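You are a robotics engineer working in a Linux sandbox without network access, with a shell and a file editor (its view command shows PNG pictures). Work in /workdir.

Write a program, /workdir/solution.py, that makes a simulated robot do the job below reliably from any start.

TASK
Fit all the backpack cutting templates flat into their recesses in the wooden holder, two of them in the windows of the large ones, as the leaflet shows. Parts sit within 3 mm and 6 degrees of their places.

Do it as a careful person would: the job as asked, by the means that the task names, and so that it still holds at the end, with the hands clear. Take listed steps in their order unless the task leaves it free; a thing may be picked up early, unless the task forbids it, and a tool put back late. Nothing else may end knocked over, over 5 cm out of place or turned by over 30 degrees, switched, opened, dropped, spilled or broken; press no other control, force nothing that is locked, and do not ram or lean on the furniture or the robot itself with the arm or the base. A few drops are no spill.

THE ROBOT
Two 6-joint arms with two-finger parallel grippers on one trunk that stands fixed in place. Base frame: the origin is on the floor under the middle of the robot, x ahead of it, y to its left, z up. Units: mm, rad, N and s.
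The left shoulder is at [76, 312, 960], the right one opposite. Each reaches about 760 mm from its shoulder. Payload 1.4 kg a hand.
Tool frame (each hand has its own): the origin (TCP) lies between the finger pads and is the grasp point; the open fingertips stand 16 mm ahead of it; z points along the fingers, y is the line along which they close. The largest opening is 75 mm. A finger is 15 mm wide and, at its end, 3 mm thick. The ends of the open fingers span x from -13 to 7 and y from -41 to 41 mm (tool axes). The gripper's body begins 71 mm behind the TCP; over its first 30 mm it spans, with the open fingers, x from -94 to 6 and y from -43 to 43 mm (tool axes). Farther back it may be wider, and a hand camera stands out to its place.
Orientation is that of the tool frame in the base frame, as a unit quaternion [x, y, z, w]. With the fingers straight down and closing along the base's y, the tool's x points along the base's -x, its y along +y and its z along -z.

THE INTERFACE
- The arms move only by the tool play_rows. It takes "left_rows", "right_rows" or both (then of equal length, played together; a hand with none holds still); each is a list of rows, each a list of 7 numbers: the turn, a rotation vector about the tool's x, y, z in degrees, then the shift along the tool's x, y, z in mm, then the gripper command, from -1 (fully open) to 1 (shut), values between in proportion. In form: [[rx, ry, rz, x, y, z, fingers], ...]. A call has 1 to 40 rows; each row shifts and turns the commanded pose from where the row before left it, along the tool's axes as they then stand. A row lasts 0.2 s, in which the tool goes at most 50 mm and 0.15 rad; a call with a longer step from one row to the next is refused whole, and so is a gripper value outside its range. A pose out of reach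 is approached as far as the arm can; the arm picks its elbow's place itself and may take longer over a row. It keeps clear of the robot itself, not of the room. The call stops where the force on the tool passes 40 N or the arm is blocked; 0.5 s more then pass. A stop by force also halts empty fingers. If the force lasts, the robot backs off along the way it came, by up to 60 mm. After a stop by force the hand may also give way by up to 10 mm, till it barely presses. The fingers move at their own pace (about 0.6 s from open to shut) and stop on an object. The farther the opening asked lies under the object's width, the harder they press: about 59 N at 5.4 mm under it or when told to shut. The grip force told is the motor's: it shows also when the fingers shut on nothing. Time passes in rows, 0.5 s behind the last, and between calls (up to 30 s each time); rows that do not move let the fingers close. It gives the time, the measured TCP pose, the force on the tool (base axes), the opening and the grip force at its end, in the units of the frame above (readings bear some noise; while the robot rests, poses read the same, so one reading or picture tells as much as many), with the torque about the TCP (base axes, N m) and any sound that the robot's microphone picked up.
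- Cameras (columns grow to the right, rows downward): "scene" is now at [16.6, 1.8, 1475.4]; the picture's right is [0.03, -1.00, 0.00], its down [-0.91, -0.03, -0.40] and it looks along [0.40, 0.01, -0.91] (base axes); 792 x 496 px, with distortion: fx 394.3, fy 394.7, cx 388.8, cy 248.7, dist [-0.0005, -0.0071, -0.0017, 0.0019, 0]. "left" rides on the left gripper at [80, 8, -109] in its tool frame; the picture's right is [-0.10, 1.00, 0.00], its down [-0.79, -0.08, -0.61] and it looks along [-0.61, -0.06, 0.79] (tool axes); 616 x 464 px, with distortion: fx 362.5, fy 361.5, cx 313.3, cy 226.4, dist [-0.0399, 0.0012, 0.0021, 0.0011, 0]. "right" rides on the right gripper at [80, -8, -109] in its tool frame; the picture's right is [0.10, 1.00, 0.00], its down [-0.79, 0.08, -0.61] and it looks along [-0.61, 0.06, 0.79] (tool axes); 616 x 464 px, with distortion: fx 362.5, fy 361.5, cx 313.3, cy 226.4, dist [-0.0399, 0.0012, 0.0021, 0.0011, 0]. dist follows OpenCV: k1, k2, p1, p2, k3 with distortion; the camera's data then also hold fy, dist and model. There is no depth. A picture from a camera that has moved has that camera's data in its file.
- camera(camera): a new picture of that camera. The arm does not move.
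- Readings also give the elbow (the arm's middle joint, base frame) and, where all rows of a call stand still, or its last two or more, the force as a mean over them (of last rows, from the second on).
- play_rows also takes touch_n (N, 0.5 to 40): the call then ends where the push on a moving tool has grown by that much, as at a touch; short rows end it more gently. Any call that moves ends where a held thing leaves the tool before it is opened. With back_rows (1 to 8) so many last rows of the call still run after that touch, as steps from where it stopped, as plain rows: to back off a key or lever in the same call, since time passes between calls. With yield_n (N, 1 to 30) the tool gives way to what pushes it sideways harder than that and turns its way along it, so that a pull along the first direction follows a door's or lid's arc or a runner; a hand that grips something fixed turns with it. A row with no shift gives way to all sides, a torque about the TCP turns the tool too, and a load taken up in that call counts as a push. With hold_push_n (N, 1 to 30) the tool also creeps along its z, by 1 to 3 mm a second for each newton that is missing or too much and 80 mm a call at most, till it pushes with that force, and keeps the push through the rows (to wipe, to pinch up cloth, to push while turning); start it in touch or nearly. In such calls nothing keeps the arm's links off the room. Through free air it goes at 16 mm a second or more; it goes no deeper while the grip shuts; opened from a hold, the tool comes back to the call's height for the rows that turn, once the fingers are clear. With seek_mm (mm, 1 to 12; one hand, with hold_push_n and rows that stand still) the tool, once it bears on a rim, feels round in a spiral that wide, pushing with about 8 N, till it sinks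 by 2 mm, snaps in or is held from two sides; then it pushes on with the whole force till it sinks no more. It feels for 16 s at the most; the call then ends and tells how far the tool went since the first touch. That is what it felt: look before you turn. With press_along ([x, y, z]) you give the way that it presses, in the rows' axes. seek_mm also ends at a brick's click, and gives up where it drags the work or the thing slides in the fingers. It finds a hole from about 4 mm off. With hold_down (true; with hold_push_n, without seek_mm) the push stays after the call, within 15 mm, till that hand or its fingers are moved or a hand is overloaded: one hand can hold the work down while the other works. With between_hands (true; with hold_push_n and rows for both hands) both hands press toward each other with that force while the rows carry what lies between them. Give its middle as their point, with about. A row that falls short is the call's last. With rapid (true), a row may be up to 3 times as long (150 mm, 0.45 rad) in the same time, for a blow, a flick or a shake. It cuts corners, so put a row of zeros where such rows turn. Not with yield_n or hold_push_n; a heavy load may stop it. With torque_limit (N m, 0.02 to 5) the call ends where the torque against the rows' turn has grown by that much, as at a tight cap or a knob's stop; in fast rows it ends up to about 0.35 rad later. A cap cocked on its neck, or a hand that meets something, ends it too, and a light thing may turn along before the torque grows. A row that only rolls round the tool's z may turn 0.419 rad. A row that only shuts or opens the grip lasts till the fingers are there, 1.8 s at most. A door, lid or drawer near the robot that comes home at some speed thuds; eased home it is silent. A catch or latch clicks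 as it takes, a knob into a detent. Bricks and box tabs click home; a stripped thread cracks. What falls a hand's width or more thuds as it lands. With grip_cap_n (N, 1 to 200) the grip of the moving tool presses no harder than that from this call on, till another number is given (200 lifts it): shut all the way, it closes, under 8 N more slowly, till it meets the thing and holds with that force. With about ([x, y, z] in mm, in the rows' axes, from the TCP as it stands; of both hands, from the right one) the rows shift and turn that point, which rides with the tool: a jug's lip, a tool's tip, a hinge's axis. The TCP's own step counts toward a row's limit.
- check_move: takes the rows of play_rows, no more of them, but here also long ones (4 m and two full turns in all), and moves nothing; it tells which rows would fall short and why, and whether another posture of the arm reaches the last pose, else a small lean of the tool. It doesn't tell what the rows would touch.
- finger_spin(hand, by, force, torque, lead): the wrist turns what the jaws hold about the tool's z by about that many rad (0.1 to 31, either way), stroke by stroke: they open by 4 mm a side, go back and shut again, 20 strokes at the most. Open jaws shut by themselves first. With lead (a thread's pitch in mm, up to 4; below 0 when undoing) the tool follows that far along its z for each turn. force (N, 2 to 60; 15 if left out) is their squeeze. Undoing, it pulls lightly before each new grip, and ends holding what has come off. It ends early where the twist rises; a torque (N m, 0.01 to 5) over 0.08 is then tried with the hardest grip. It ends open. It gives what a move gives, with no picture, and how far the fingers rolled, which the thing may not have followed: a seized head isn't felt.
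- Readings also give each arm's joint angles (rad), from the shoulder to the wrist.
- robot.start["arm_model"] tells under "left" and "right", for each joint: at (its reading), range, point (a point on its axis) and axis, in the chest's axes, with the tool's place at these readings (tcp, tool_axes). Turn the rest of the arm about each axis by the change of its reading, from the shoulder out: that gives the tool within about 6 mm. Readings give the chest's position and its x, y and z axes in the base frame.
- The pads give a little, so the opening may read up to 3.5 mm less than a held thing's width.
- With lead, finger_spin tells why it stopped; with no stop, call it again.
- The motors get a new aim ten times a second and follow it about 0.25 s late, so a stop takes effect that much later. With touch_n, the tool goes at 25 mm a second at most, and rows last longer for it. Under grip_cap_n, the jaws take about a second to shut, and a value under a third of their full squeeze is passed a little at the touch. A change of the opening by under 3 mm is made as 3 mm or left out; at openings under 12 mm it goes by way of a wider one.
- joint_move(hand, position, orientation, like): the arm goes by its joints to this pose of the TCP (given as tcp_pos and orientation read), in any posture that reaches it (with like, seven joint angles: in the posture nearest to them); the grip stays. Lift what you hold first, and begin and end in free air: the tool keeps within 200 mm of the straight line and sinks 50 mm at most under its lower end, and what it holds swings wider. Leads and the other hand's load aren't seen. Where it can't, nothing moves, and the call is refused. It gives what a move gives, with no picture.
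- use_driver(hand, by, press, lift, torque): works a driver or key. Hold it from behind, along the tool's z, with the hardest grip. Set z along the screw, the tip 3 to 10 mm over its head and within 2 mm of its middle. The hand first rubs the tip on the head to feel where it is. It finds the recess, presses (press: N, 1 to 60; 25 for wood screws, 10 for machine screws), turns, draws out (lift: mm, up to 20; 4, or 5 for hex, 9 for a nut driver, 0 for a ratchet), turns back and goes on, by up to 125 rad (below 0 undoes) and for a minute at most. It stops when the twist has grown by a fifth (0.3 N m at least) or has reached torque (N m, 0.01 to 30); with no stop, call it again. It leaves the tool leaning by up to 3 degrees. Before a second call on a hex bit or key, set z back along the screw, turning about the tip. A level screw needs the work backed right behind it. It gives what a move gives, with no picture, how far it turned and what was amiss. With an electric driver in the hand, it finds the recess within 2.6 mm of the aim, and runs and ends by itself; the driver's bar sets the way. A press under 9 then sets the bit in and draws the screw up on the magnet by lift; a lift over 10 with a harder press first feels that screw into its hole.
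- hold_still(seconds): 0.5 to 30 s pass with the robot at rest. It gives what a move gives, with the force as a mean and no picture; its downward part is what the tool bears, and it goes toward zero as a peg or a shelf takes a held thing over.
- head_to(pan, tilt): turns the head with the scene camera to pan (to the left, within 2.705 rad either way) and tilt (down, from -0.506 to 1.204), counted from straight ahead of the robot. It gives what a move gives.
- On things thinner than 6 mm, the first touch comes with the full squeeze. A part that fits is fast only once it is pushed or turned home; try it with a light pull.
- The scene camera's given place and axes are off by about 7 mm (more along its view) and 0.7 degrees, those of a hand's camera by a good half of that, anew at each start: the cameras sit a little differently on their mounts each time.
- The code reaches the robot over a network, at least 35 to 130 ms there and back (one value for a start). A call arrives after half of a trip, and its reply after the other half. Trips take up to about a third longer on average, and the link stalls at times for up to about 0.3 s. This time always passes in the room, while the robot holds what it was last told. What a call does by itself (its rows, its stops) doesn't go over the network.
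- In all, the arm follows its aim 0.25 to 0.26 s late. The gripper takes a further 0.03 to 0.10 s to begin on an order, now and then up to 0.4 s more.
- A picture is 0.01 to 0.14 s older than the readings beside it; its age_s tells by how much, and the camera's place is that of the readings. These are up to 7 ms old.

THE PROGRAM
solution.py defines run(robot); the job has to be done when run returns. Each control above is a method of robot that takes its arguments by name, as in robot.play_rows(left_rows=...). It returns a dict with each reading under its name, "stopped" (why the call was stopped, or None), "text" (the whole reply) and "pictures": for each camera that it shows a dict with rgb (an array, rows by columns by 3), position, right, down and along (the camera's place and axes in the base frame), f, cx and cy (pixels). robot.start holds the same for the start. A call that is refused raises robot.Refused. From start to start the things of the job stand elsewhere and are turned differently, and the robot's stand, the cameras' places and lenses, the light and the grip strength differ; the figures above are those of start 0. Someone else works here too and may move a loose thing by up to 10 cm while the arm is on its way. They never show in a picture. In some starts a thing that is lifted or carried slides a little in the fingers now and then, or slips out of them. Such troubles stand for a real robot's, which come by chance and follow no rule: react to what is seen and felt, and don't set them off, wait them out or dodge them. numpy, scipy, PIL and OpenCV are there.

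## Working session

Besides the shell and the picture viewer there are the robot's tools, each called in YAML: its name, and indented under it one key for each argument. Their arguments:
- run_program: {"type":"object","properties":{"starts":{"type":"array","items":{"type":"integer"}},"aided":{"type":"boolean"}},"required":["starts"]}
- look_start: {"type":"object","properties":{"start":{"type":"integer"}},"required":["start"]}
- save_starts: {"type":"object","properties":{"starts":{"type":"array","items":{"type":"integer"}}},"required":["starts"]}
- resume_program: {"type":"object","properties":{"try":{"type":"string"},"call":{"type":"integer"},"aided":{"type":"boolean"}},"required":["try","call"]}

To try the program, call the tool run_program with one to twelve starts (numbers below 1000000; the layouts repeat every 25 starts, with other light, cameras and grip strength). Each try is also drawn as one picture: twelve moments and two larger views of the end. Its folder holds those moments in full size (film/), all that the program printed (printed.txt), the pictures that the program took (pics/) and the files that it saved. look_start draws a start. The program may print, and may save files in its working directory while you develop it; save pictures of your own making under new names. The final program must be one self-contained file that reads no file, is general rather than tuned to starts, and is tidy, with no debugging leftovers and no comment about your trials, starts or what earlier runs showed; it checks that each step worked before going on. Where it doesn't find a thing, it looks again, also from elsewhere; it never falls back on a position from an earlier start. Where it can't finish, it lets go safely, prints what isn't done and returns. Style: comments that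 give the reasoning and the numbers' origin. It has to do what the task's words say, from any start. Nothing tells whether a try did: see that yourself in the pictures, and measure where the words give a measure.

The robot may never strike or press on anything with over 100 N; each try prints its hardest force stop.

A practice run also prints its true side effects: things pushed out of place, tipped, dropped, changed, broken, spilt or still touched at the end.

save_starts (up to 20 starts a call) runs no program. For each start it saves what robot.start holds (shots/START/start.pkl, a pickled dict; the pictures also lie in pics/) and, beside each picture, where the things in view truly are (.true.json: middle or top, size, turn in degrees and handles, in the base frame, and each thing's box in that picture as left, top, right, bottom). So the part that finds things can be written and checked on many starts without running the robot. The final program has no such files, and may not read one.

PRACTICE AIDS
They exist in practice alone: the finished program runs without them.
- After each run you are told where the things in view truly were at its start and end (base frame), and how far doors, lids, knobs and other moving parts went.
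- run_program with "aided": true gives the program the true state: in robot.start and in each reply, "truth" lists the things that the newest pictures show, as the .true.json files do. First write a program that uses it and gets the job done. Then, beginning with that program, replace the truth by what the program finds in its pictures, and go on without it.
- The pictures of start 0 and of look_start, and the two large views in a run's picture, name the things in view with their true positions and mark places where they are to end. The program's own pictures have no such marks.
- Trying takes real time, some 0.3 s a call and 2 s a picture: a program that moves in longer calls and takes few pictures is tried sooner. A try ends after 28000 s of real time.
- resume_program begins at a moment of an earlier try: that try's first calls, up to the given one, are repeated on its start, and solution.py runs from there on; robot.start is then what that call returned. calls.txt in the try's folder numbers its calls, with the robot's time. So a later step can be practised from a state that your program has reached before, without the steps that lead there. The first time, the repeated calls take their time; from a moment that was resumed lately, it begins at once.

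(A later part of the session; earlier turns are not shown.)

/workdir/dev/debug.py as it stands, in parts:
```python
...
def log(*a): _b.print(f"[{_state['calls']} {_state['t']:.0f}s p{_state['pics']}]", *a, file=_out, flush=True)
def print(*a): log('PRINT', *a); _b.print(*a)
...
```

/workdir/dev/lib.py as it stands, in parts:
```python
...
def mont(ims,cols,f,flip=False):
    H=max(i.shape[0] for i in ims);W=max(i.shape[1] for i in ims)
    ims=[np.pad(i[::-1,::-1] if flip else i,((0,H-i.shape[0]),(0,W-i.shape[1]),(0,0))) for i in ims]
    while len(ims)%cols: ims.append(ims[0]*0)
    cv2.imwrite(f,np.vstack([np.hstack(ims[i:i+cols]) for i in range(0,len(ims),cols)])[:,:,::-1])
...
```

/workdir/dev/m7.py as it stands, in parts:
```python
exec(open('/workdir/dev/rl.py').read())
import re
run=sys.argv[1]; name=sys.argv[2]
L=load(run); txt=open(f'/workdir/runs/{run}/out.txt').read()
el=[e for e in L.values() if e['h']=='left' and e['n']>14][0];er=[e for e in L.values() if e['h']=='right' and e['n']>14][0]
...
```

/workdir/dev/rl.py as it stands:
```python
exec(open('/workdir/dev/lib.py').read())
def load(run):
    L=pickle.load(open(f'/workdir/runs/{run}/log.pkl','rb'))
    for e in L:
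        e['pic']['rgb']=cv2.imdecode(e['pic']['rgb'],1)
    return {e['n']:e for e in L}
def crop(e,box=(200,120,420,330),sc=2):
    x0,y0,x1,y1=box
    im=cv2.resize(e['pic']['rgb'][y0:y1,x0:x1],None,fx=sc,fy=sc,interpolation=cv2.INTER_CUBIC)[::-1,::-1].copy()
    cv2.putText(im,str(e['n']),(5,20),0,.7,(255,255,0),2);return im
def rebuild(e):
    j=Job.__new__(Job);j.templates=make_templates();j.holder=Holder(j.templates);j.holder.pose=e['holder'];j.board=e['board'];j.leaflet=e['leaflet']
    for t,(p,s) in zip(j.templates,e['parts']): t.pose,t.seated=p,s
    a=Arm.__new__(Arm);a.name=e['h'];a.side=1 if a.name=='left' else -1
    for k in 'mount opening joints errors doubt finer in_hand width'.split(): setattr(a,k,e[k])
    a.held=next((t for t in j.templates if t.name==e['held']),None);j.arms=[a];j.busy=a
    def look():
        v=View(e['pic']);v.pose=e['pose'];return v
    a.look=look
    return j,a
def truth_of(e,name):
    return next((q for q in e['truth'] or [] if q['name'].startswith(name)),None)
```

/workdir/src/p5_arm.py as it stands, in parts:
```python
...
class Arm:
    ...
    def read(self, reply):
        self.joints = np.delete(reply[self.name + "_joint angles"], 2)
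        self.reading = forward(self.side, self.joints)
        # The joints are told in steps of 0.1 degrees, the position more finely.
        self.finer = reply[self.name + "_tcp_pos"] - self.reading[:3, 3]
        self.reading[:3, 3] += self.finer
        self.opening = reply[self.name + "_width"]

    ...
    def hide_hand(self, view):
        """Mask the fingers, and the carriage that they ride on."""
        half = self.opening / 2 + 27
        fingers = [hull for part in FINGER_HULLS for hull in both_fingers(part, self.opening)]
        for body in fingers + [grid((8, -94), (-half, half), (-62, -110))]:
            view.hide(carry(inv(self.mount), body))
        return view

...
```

```bash
cd /workdir; cat > dev/d1.py <<'E'
exec(open('/workdir/dev/rl.py').read())
import re
for run in sys.argv[1:]:
    try: L=pickle.load(open(f'/workdir/runs/{run}/log.pkl','rb'))
    except Exception: continue
    L={e['n']:e for e in L}; txt=open(f'/workdir/runs/{run}/out.txt').read()
    for m in re.finditer(r'p(\d+)\]\s+down \[(.*?)\] (-?[\d.]+)',txt):
        e=L[int(m[1])]; q=truth_of(e,e['held'])
        if q: print(run,m[1],e['held'].replace(' ','_'),e['h'],m[2],m[3],q['centre'][2],q.get('tilt') or 0)
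E
export OMP_NUM_THREADS=1 OPENBLAS_NUM_THREADS=1; python dev/d1.py $(ls -d runs/029* runs/026* runs/024* runs/018* | sed 's/runs\///') > /tmp/down.txt; python - <<'E'
import numpy as np,collections
np.set_printoptions(precision=2,suppress=True,linewidth=160)
R=[l.split() for l in open('/tmp/down.txt')]
h=np.array([float(r[10]) for r in R]); z=np.array([float(r[11])-792 for r in R]); zc=np.array([float(r[6]) for r in R]); tilt=np.array([float(r[12]) for r in R])
for k in np.unique(z): print(k,(z==k).sum(),'h',np.percentile(h[z==k],[0,5,25,50,75,95,100]),'zc',np.percentile(zc[z==k],[0,5,25,50,75,95,100]))
for n in sorted({r[2] for r in R}):
    s=np.array([r[2]==n for r in R]); print(n,s.sum(),np.percentile((zc-z)[s],[0,5,50,95,100]))
for n in sorted({r[0] for r in R}):
    o=n
    for a in ('left','right'):
        s=np.array([r[0]==n and r[3]==a for r in R]); o+=f'  {a} {s.sum()} %.1f+-%.1f'%((zc-z)[s].mean(),(zc-z)[s].std())
    print(o)
E
grep "029_start60.*handle" /tmp/down.txt
```

```text
0.0 334 h [-2.  -0.5  0.2  0.6  0.9  1.6  5.2] zc [-2.99 -0.63  0.    0.3   0.61  1.17  3.74]
1.0 19 h [0.3  0.48 1.   1.5  1.8  2.05 2.5 ] zc [0.09 0.13 0.58 1.21 1.35 1.69 2.12]
2.0 24 h [1.2  1.55 2.27 2.55 3.28 4.6  4.7 ] zc [0.77 1.31 1.94 2.25 2.4  3.52 4.29]
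3.0 41 h [1.9 2.3 2.8 3.2 3.6 4.1 4.6] zc [1.85 1.96 2.5  2.76 3.1  3.68 3.83]
4.0 118 h [1.9  2.8  3.7  4.1  4.5  5.73 6.7 ] zc [1.64 2.64 3.37 3.73 4.17 4.66 5.62]
5.0 105 h [2.6  3.62 4.5  5.2  5.9  6.58 7.7 ] zc [2.54 3.46 4.26 4.76 5.4  6.02 6.86]
6.0 115 h [2.9  3.44 4.85 5.5  6.2  6.83 7.6 ] zc [2.68 3.32 4.62 5.22 5.95 6.37 7.37]
7.0 1 h [7.5 7.5 7.5 7.5 7.5 7.5 7.5] zc [7.41 7.41 7.41 7.41 7.41 7.41 7.41]
back_panel 54 [-0.61 -0.4   0.35  0.78  0.93]
bag_floor 50 [-0.77 -0.65  0.34  1.01  1.12]
front_panel 58 [-1.57 -0.91  0.29  0.59  0.83]
front_pocket 40 [-0.57 -0.37  0.17  0.69  1.84]
handle 113 [-2.58 -1.82 -0.46  0.6   1.12]
lash_patch 47 [-2.07 -0.59  0.16  1.14  3.74]
left_gusset 81 [-1.13 -0.84  0.26  1.3   2.15]
left_strap 115 [-3.32 -2.68 -0.17  0.79  1.56]
right_gusset 59 [-1.04 -0.7   0.3   1.3   1.84]
right_strap 61 [-2.99 -2.11 -0.11  1.67  2.95]
side_pocket 79 [-1.83 -1.64 -0.54  0.57  0.92]
018_start50  left 11 0.1+-0.7  right 11 0.1+-0.5
018_start51  left 18 0.1+-0.9  right 6 0.1+-0.4
018_start52  left 8 0.2+-0.4  right 6 0.2+-0.4
018_start54  left 5 0.6+-0.2  right 13 -0.1+-0.7
018_start56  left 2 0.7+-0.1  right 20 -0.6+-1.2
018_start57  left 4 0.5+-0.2  right 12 0.1+-0.7
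018_start60  left 9 -0.2+-0.5  right 12 0.0+-0.6
018_start61  left 5 0.1+-0.4  right 15 -0.2+-0.9
018_start63  left 9 -0.3+-0.8  right 15 0.4+-1.2
018_start64  left 9 0.3+-0.4  right 16 -0.4+-0.8
018_start65  left 5 0.7+-0.3  right 17 -0.5+-1.0
018_start66  left 8 0.2+-0.9  right 13 -0.1+-0.6
024_start53  left 5 -2.6+-1.2  right 14 0.1+-0.5
024_start55  left 14 -0.1+-0.6  right 7 0.1+-0.4
024_start58  left 7 0.2+-0.4  right 10 0.0+-0.6
024_start66  left 11 -0.1+-0.5  right 12 -0.0+-0.4
024_start67  left 8 0.0+-0.5  right 20 -0.6+-0.8
024_start68  left 8 0.2+-0.4  right 5 0.1+-0.5
024_start69  left 19 0.0+-0.3  right 3 0.3+-0.1
024_start70  left 15 -0.0+-0.6  right 5 0.3+-0.1
024_start71  left 10 0.3+-0.5  right 10 -1.0+-0.8
024_start72  left 4 0.1+-0.5  right 11 -0.4+-0.5
024_start73  left 19 -0.3+-0.7  right 4 -0.1+-0.5
024_start74  left 14 0.1+-0.6  right 3 -0.1+-0.8
026_start100  left 10 -0.0+-0.7  right 8 0.7+-1.2
026_start101  left 8 0.4+-0.7  right 5 -0.2+-0.1
026_start108  left 7 0.1+-0.4  right 7 0.3+-1.1
026_start109  left 35 0.1+-0.5  right 21 -0.5+-0.9
029_start50  left 10 0.0+-0.6  right 8 0.0+-0.7
029_start51  left 18 0.0+-0.6  right 5 -0.0+-0.5
029_start58  left 4 0.3+-0.5  right 18 0.0+-0.7
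029_start60  left 6 0.2+-0.3  right 47 -0.2+-0.6
029_start70  left 11 0.1+-0.7  right 14 0.6+-0.9
029_start72  left 6 -0.3+-1.2  right 22 -0.9+-1.2
029_start60 125 handle right -1.45 -0.22  4.94 -0.26  0.83 -2.12 5.4 797.0 1
029_start60 133 handle right  1.13  1.26  4.31  0.15  0.08 -0.25 4.4 797.0 1
029_start60 134 handle right  0.45  1.7   4.95 -0.18  0.36  0.42 5.2 797.0 1
029_start60 135 handle right  0.61  0.03  2.64  0.32 -0.31 -1.16 2.8 795.0 5
029_start60 136 handle right  0.21 -0.35  2.52  0.16 -0.1  -0.16 2.6 794.0 5
029_start60 144 handle right  1.51  0.37  3.78  0.33 -0.44 -1.   4.1 797.0 2
029_start60 145 handle right  0.89 -0.04  2.56 -0.28 -0.18 -1.01 2.7 795.0 6
029_start60 146 handle right  2.56  0.26  3.05  0.11 -1.12  2.   3.7 796.0 5
029_start60 147 handle right -0.33 -0.58  1.85 -0.3  -0.05 -0.5  1.9 795.0 5
029_start60 155 handle right  1.5   1.53  4.81 -0.12  0.45  0.69 5.1 797.0 2
029_start60 156 handle right  1.68  0.45  3.04  0.39 -0.95  0.57 3.6 795.0 5
029_start60 157 handle right  1.03  0.22  2.74  0.14 -0.45 -0.23 3.0 795.0 6
029_start60 158 handle right  0.9   0.3   2.5   0.42 -0.67  0.05 2.9 795.0 6
029_start60 166 handle right 2.41 1.69 4.61 0.   0.07 0.53 4.6 797.0 1
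029_start60 167 handle right  1.18  1.3   4.51 -0.03  0.16 -0.21 4.6 797.0 1
029_start60 168 handle right  0.06 -0.29  2.27  0.03 -0.23 -0.49 2.4 794.0 4
029_start60 176 handle right  1.67  1.19  4.45 -0.15 -0.07  0.07 4.5 797.0 2
029_start60 177 handle right  2.18  1.44  4.78 -0.34 -0.09  0.55 4.9 797.0 2
029_start60 178 handle right  0.03 -0.07  2.18 -0.07 -0.37 -0.51 2.4 794.0 5
029_start60 186 handle right  1.37 -0.11  2.8   0.07 -0.51 -0.21 3.1 795.0 6
029_start60 187 handle right  2.3   0.25  2.94 -0.12 -0.96  0.16 3.5 795.0 5
029_start60 188 handle right  0.28 -0.05  2.62 -0.04 -0.37  0.16 2.8 795.0 5
029_start60 189 handle right  1.06  0.24  3.14 -0.22 -0.46  0.03 3.4 796.0 5
029_start60 190 handle right -0.06 -0.32  1.96 -0.08 -0.53 -0.22 2.3 795.0 5
029_start60 198 handle right  0.96 -0.32  3.77 -0.52  0.09 -1.97 3.9 796.0 1
029_start60 199 handle right  2.17  0.06  2.89  0.18 -0.93  1.56 3.5 795.0 5
029_start60 200 handle right  1.62 -0.05  2.8  -0.07 -0.76  0.55 3.3 795.0 6
029_start60 201 handle right -0.27 -0.27  2.01 -0.48 -0.41 -0.16 2.3 794.0 5
029_start60 209 handle right  1.12  0.03  3.03  0.2  -0.28 -1.3  3.2 795.0 5
029_start60 210 handle right  1.8   0.12  3.03  0.26 -0.62  1.42 3.4 795.0 5
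029_start60 211 handle right  1.45  0.04  2.76  0.03 -0.76 -0.15 3.2 795.0 6
029_start60 212 handle right  0.06 -0.2   2.26  0.25 -0.63 -0.33 2.6 794.0 5
029_start60 220 handle right -0.19 -0.69  2.17  0.2  -0.22 -2.3  2.3 796.0 1
```

```bash
cd /workdir; awk '/p183\]/{f=1} /p225\]/{exit} f' runs/029_start60/out.txt | grep -v "holder\|inspect" | cut -c1-200; cat > dev/d2.py <<'E'
exec(open('/workdir/dev/rl.py').read())
L=load('029_start60'); ims=[]
for n in (166,167,168,188,190,212):
    e=L[n]; j,a=rebuild(e); v=a.hide_hand(a.look()); t=a.held
    ims.append(crop(e,(190,130,430,330),3))
mont(ims,3,'/workdir/v/d2.png')
E
python dev/d2.py
```

```text
[572 1316s p183]   again 0.71 [ 1.45  1.9  -0.13 -0.45  1.71 -0.56] 0.72 [ 1.03  1.49 -1.25 -2.07  3.38 -1.06]
[577 1325s p183]   grip [-2.39  0.88 -2.55 -0.12 -0.14  0.14] 11.4
[579 1327s p184]   held [0.57, 0.58] [ 1.05  0.73 -0.2   0.6  -0.78 -1.39] 11.4
[581 1331s p184]   poise [ 0.31 -0.33  0.27 -0.38 -0.   -0.  ]
[582 1331s p185]   held [0.57, 0.58] [ 0.05  0.13 -0.19  0.43 -0.61  0.09] 11.4
[582 1331s p185]   over [-1.1  -1.32 32.02 -0.16 -0.54  0.  ]
[583 1334s p185]   poise [ 0.32 -1.    0.53 -0.49 -0.33  0.09]
[584 1336s p185]   read [ 2.15 -0.35  3.92 -0.17 -0.23 -0.28]
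[585 1336s p186]   held [0.57, 0.59] [ 0.11  0.09  0.4   0.27 -0.67 -0.51] 11.2
[585 1336s p186]   down [ 1.37 -0.11  2.8   0.07 -0.51 -0.21] 3.1
[586 1338s p186]   poise [-0.01 -0.39  0.67 -0.53 -0.39 -0.09]
[587 1340s p186]   read [ 2.03  0.78  2.82 -0.34  0.03 -0.13]
[588 1340s p187]   held [0.6, 0.6] [ 0.18  0.05 -0.16  0.28 -0.73 -0.11] 11.2
[588 1340s p187]   down [ 2.3   0.25  2.94 -0.12 -0.96  0.16] 3.5
[589 1343s p187]   poise [ 0.27 -0.41  0.59 -0.49 -0.23  0.04]
[590 1345s p187]   read [ 2.25  0.79  3.57 -0.23  0.07 -0.23]
[591 1345s p188]   held [0.6, 0.61] [ 0.05 -0.02  0.09  0.08 -0.16 -0.1 ] 11.2
[591 1345s p188]   down [ 0.28 -0.05  2.62 -0.04 -0.37  0.16] 2.8
[592 1348s p188]   poise [ 0.25 -0.24  0.63 -0.51 -0.24  0.09]
[593 1350s p188]   read [ 2.4   0.81  2.59 -0.27  0.07 -0.03]
[594 1350s p189]   held [0.59, 0.62] [ 0.05 -0.03 -0.09  0.13 -0.3   0.02] 11.4
[594 1350s p189]   down [ 1.06  0.24  3.14 -0.22 -0.46  0.03] 3.4
[595 1352s p189]   poise [ 0.39 -0.09  0.29 -0.38 -0.01  0.3 ]
[596 1354s p189]   read [ 2.45  1.11  4.07 -0.46  0.14  0.05]
[597 1354s p190]   held [0.58, 0.59] [ 0.03  0.   -0.07  0.09 -0.26 -0.09] 11.4
[597 1354s p190]   down [-0.06 -0.32  1.96 -0.08 -0.53 -0.22] 2.3
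[608 1382s p194] 
[608 1382s p194] PRINT handle: it does not lie flat in its recess
[608 1382s p194]   cost 0.5
[608 1382s p194] pick handle right 0 pitch 0 12.0 4
[610 1386s p195]   again 0.63 [ 2.5   1.71  0.51  2.28  0.1  -0.16] 0.62 [ 1.48  0.9  -1.52 -2.61  2.51 -1.5 ]
[613 1392s p195]   MOVED play_rows handle template [ 375. -199.  795.] -88.0 5 -> [ 375. -199.  792.] -89.0 0
[615 1395s p195]   MOVED play_rows handle template [ 375. -199.  792.] -89.0 0 -> [ 375. -199.  793.] -90.0 5
[615 1395s p195]   grip [-2.   -0.6  -1.99  0.03 -0.05  0.16] 11.2
[617 1397s p196]   held [0.49, 0.56] [ 1.51  0.53 -1.07  0.1   0.17 -0.54] 11.2
[619 1401s p196]   poise [ 0.31 -0.27  0.52 -0.62 -0.15  0.23]
[620 1401s p197]   held [0.57, 0.6] [-0.26  0.16 -0.33  0.24 -0.14 -0.24] 11.2
[620 1401s p197]   over [-1.18  0.06 30.77 -0.09 -0.24 -0.61]
[621 1403s p197]   poise [ 0.25 -0.97  0.53 -0.74 -0.16 -0.12]
[622 1405s p197]   read [ 2.07 -0.21  2.12 -0.03  0.04 -0.48]
[623 1405s p198]   held [0.66, 0.67] [-0.29 -0.42 -0.82 -0.26  0.06 -2.42] 11.2
[623 1405s p198]   down [ 0.96 -0.32  3.77 -0.52  0.09 -1.97] 3.9
[624 1408s p198]   poise [ 0.16 -0.11  0.57 -0.45 -0.33  0.14]
[625 1410s p198]   read [ 1.86  0.86  3.35 -0.32  0.12 -0.08]
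[626 1410s p199]   held [0.64, 0.71] [-0.06  0.27  0.46  0.44 -0.63  0.53] 11.2
[626 1410s p199]   down [ 2.17  0.06  2.89  0.18 -0.93  1.56] 3.5
[627 1413s p199]   poise [ 0.15 -0.06  0.27 -0.38 -0.56 -0.16]
[628 1415s p199]   read [ 2.42  1.63  3.78 -0.58  0.01 -0.09]
[629 1415s p200]   held [0.59, 0.64] [ 0.17  0.18  0.37  0.3  -0.53  0.15] 11.2
[629 1415s p200]   down [ 1.62 -0.05  2.8  -0.07 -0.76  0.55] 3.3
[630 1418s p200]   poise [ 0.2  -0.28  0.46 -0.63 -0.34 -0.01]
[631 1420s p200]   read [ 1.86  1.39  3.64 -0.45 -0.05 -0.26]
[632 1420s p201]   held [0.57, 0.57] [ 0.02  0.03 -0.16  0.17 -0.28 -0.33] 11.2
[632 1420s p201]   down [-0.27 -0.27  2.01 -0.48 -0.41 -0.16] 2.3
[643 1447s p205] 
[643 1447s p205] PRINT handle: it does not lie flat in its recess
[643 1447s p205]   cost 0.5
[643 1447s p205] pick handle right 0 pitch 0 12.0 4
[645 1451s p206]   again 0.65 [ 2.31  2.26  0.12  1.81  1.25 -0.47] 0.67 [ 1.63  1.7  -1.1  -2.04  3.07 -1.42]
[650 1459s p206]   grip [-1.98 -0.18 -1.46 -0.05 -0.07  0.28] 11.4
[652 1462s p207]   held [0.54, 0.55] [ 0.35  0.58  0.4   0.35 -0.27 -2.12] 11.4
[654 1466s p207]   poise [ 0.28 -0.16  0.18 -0.44  0.08  0.12]
[655 1466s p208]   held [0.56, 0.6] [ 0.22  0.14  0.29  0.34 -0.46  0.31] 11.4
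[655 1466s p208]   over [-0.99 -1.65 31.89 -0.19 -0.37  0.04]
[656 1468s p208]   poise [ 0.08 -0.9  -0.17 -0.24 -0.33 -0.18]
[657 1470s p208]   read [ 1.66 -0.14  2.8   0.18  0.09 -0.32]
[658 1470s p209]   held [0.64, 0.64] [-0.05 -0.12 -0.19  0.17 -0.34 -1.57] 11.2
[658 1470s p209]   down [ 1.12  0.03  3.03  0.2  -0.28 -1.3 ] 3.2
[659 1473s p209]   poise [ 0.28 -0.21  0.28 -0.3  -0.07  0.06]
[660 1475s p209]   read [ 2.23  1.03  2.48 -0.13  0.03 -0.33]
[661 1475s p210]   held [0.64, 0.7] [-0.05 -0.13 -0.49  0.21 -0.51  0.5 ] 11.2
[661 1475s p210]   down [ 1.8   0.12  3.03  0.26 -0.62  1.42] 3.4
[662 1478s p210]   poise [ 0.23 -0.06  0.24 -0.59 -0.39 -0.2 ]
[663 1480s p210]   read [ 1.74  1.16  3.46 -0.26  0.04 -0.02]
[664 1480s p211]   held [0.59, 0.61] [ 0.14  0.16  0.01  0.32 -0.58 -0.33] 11.2
[664 1480s p211]   down [ 1.45  0.04  2.76  0.03 -0.76 -0.15] 3.2
[665 1483s p211]   poise [ 0.2   0.22  0.21 -0.66 -0.46 -0.19]
[666 1485s p211]   read [ 1.92  1.04  3.91 -0.2   0.3  -0.27]
[667 1485s p212]   held [0.6, 0.59] [ 0.33  0.1   0.17  0.19 -0.29 -0.47] 11.2
[667 1485s p212]   down [ 0.06 -0.2   2.26  0.25 -0.63 -0.33] 2.6
[678 1512s p216] 
[678 1512s p216] PRINT handle: it does not lie flat in its recess
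[678 1512s p216]   cost 0.5
[678 1512s p216] pick handle right 0 pitch 0 12.0 5
[680 1516s p217]   again 0.66 [ 2.47  1.38  0.33  1.35  0.97 -0.39] 0.67 [ 1.75  0.86 -0.9  -2.45  2.99 -1.38]
[683 1522s p217]   MOVED play_rows handle template [ 375. -199.  794.] -88.0 5 -> [ 375. -199.  792.] -89.0 0
[685 1525s p217]   MOVED play_rows handle template [ 375. -199.  792.] -89.0 0 -> [ 376. -199.  793.] -89.0 3
[685 1525s p217]   grip [-0.42 -1.02 -3.2   0.19 -0.1   0.09] 11.2
[687 1527s p218]   held [0.51, 0.53] [ 1.14  0.48 -1.19  0.12 -0.18 -0.24] 11.2
[689 1531s p218]   poise [-0.   -0.15  0.48 -0.69 -0.28 -0.26]
[690 1531s p219]   held [0.54, 0.59] [-0.03  0.07  0.15  0.26 -0.09 -0.01] 11.2
[690 1531s p219]   over [-2.1   0.09 30.48 -0.08 -0.3  -0.26]
[691 1533s p219]   poise [-0.   -0.95  0.43 -0.55 -0.28 -0.03]
[692 1535s p219]   read [ 1.48 -0.58  1.34  0.12  0.2  -0.08]
[693 1535s p220]   held [0.6, 0.7] [-1.06 -0.81 -2.94  0.26 -0.03 -2.4 ] 11.2
[693 1535s p220]   down [-0.19 -0.69  2.17  0.2  -0.22 -2.3 ] 2.3
[695 1538s p220]   MOVED play_rows handle template [ 375. -199.  796.] -92.0 1 -> [ 375. -199.  792.] -90.0 0
[700 1550s p222]   cost 0.7
[700 1550s p222] pick side pocket right 0 pitch 0 12.0 0
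[702 1555s p223]   again 0.66 [ 0.93  0.    0.11 -0.12  0.32 -0.04] 0.67 [ 0.87 -0.04 -0.02 -0.16  0.63 -0.11]
[705 1561s p223]   grip [-1.42  0.74 -0.7  -0.29 -0.45  0.24] 11.4
[707 1563s p224]   held [0.62, 0.63] [ 0.55  0.46  0.06 -0.17  0.47  0.74] 11.4
[709 1573s p224]   poise [ 0.17 -0.54  1.11 -0.82 -0.02  0.03]
```

View /workdir/v/d2.png

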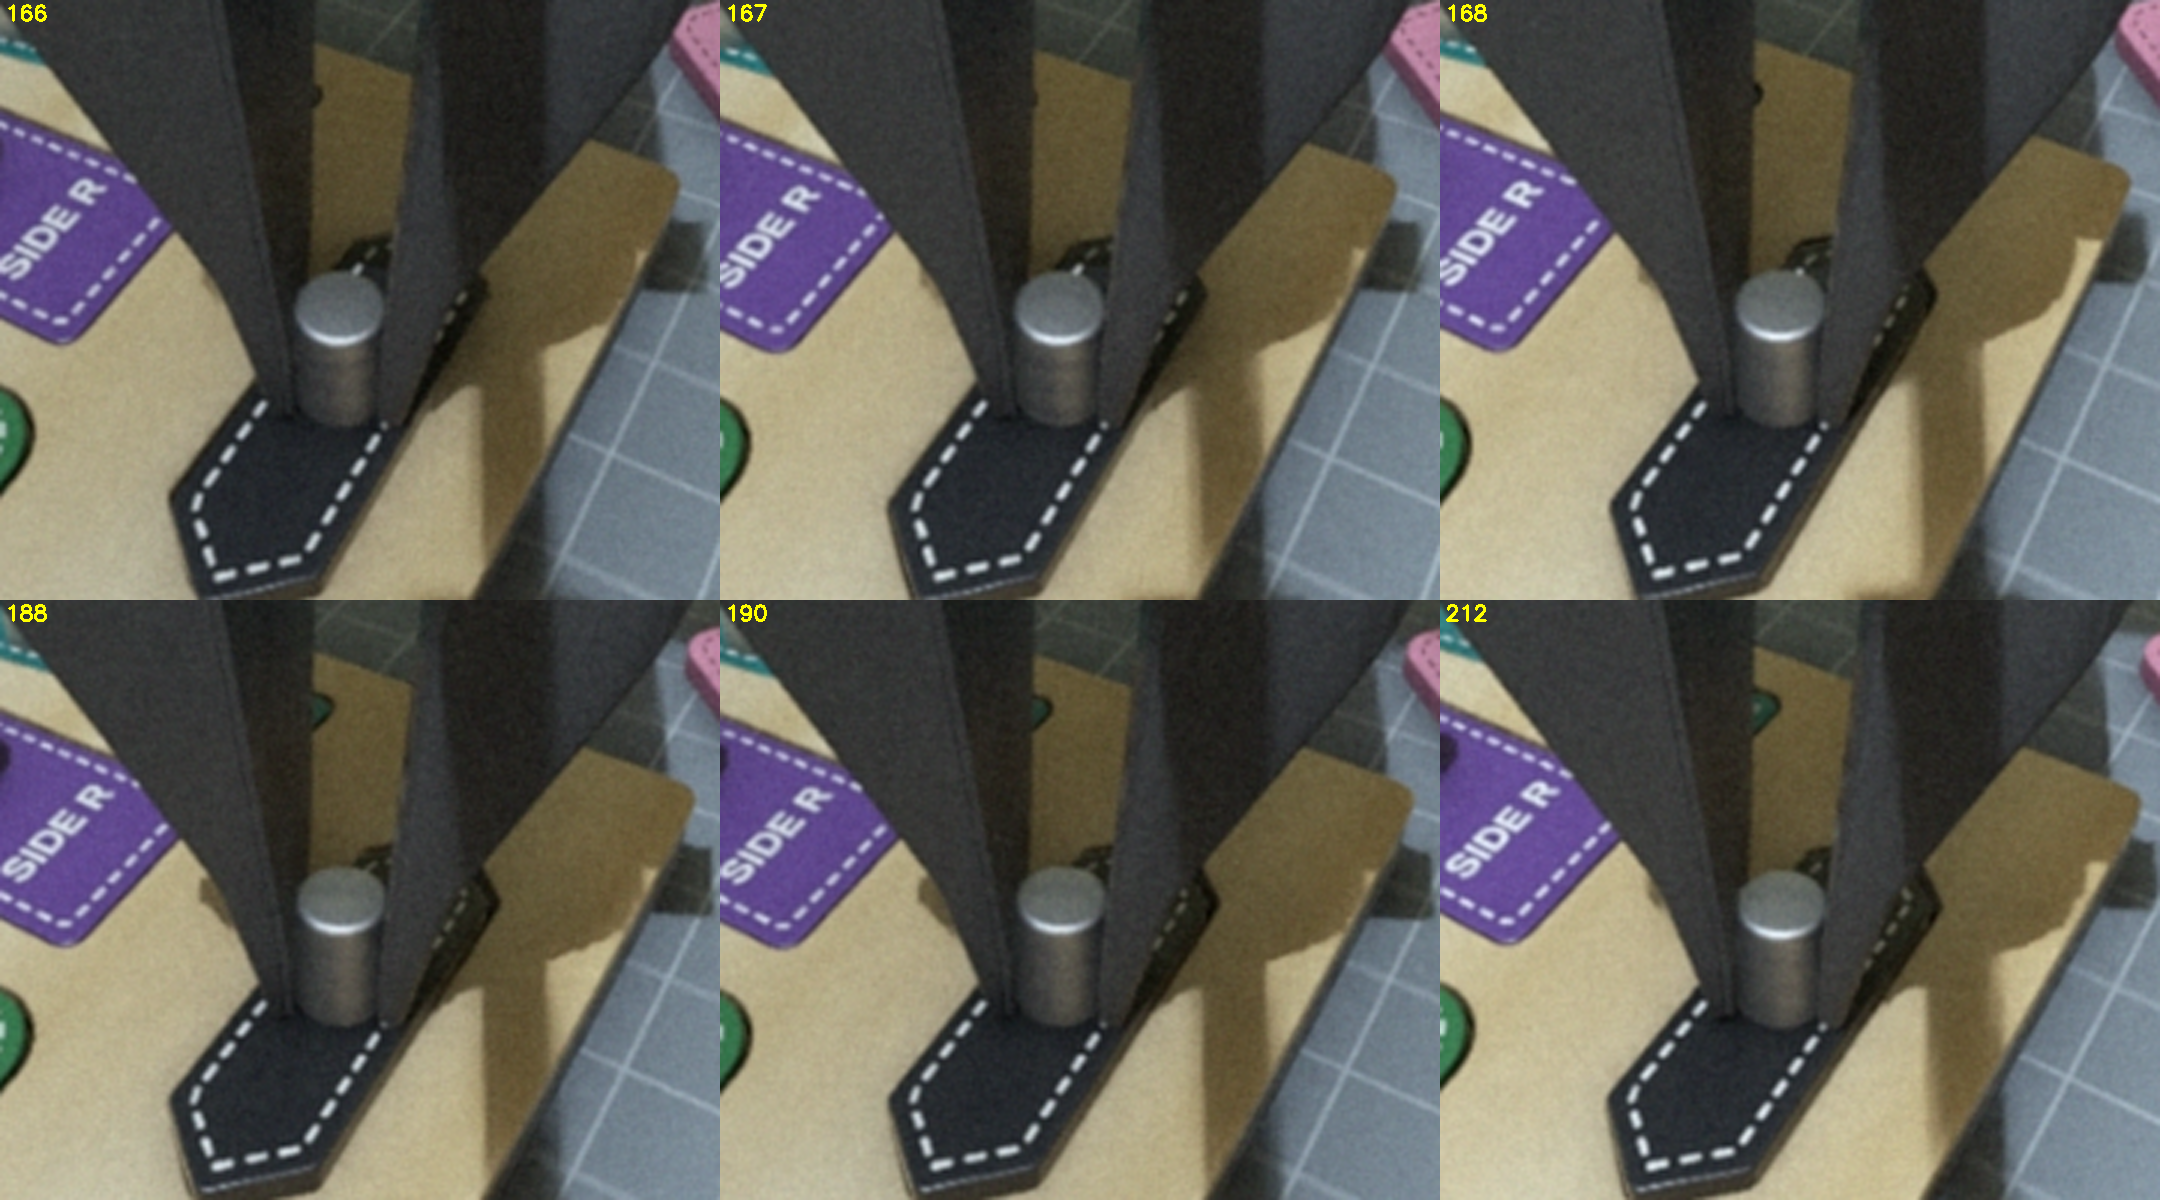

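```bash
cd /workdir; ls; ls src dev; wc -l src/*; cat mk.sh; cat fin.py
```

```text
__pycache__
all_truth.txt
dev
fin.py
final_025.py
keep_014.py
mk.sh
pics
runs
shots
solution.py
src
src_014
src_017
src_018
src_024
src_028
start0
v
dev:
arms.pkl
b1.py
b2.py
b3.py
b4.py
b5.py
b6.py
b7.py
c1.py
crop.py
d1.py
d2.py
data.py
debug.py
dump.py
e2.py
e3.py
f.py
g.py
hb.py
i1.py
i2.py
j1.py
j2.py
j3.py
j4.py
k.py
k1.py
k2.py
k3.py
k4.py
k5.py
kin0.py
lib.py
m1.py
m2.py
m3.py
m4.py
m5.py
m6.py
m7.py
mont.py
q3.py
q4.py
q5.py
quiet.py
rl.py
s.py
sab.py
t1.py
t10.py
t11.py
t12.py
t13.py
t14.py
t15.py
t2.py
t3.py
t4.py
t5.py
t6.py
t7.py
t8.py
t9.py
u1.py
u2.py
u3.py
u4.py
u5.py
u6.py
u7.py
w1.py
w10.py
w11.py
w2.py
w3.py
w4.py
w5.py
w6.py
w7.py
w8.py
w9.py
x1.py
x2.py
x3.py
x4.py
xb.py
y1.py
y2.py
y3.py
y4.py
y5.py

src:
p1_math.py
p2_shapes.py
p3_vision.py
p4_room.py
p5_arm.py
p6_find.py
p7_plan.py
p8_job.py
   171 src/p1_math.py
   260 src/p2_shapes.py
   218 src/p3_vision.py
   116 src/p4_room.py
   267 src/p5_arm.py
   145 src/p6_find.py
   196 src/p7_plan.py
   531 src/p8_job.py
  1904 total
cat src/p[1-8]*.py dev/debug.py > solution.py; python -m py_compile solution.py
"""Build the final solution.py from src/: drop the log(...) statements and even out the blank lines."""
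import ast, glob, re
text = "\n\n\n".join(open(p).read().strip("\n") for p in sorted(glob.glob("src/p[1-8]*.py"))) + "\n"
drop = set()
for n in ast.walk(ast.parse(text)):
    if isinstance(n, ast.Expr) and isinstance(n.value, ast.Call) and getattr(n.value.func, "id", "") == "log":
        drop |= set(range(n.lineno, n.end_lineno + 1))
text = "".join(l for i, l in enumerate(text.splitlines(True), 1) if i not in drop)
compile(text, "solution.py", "exec")
open("solution.py", "w").write(text)
print(len(text.splitlines()), "lines;", len(drop), "dropped")
for i, l in enumerate(text.splitlines(), 1):
    if len(l) > 120 or re.search(r"\blog\(|sixd|K6|debug|traceback|\s$", l.replace("np.log(", "")): print(i, len(l), l)
```

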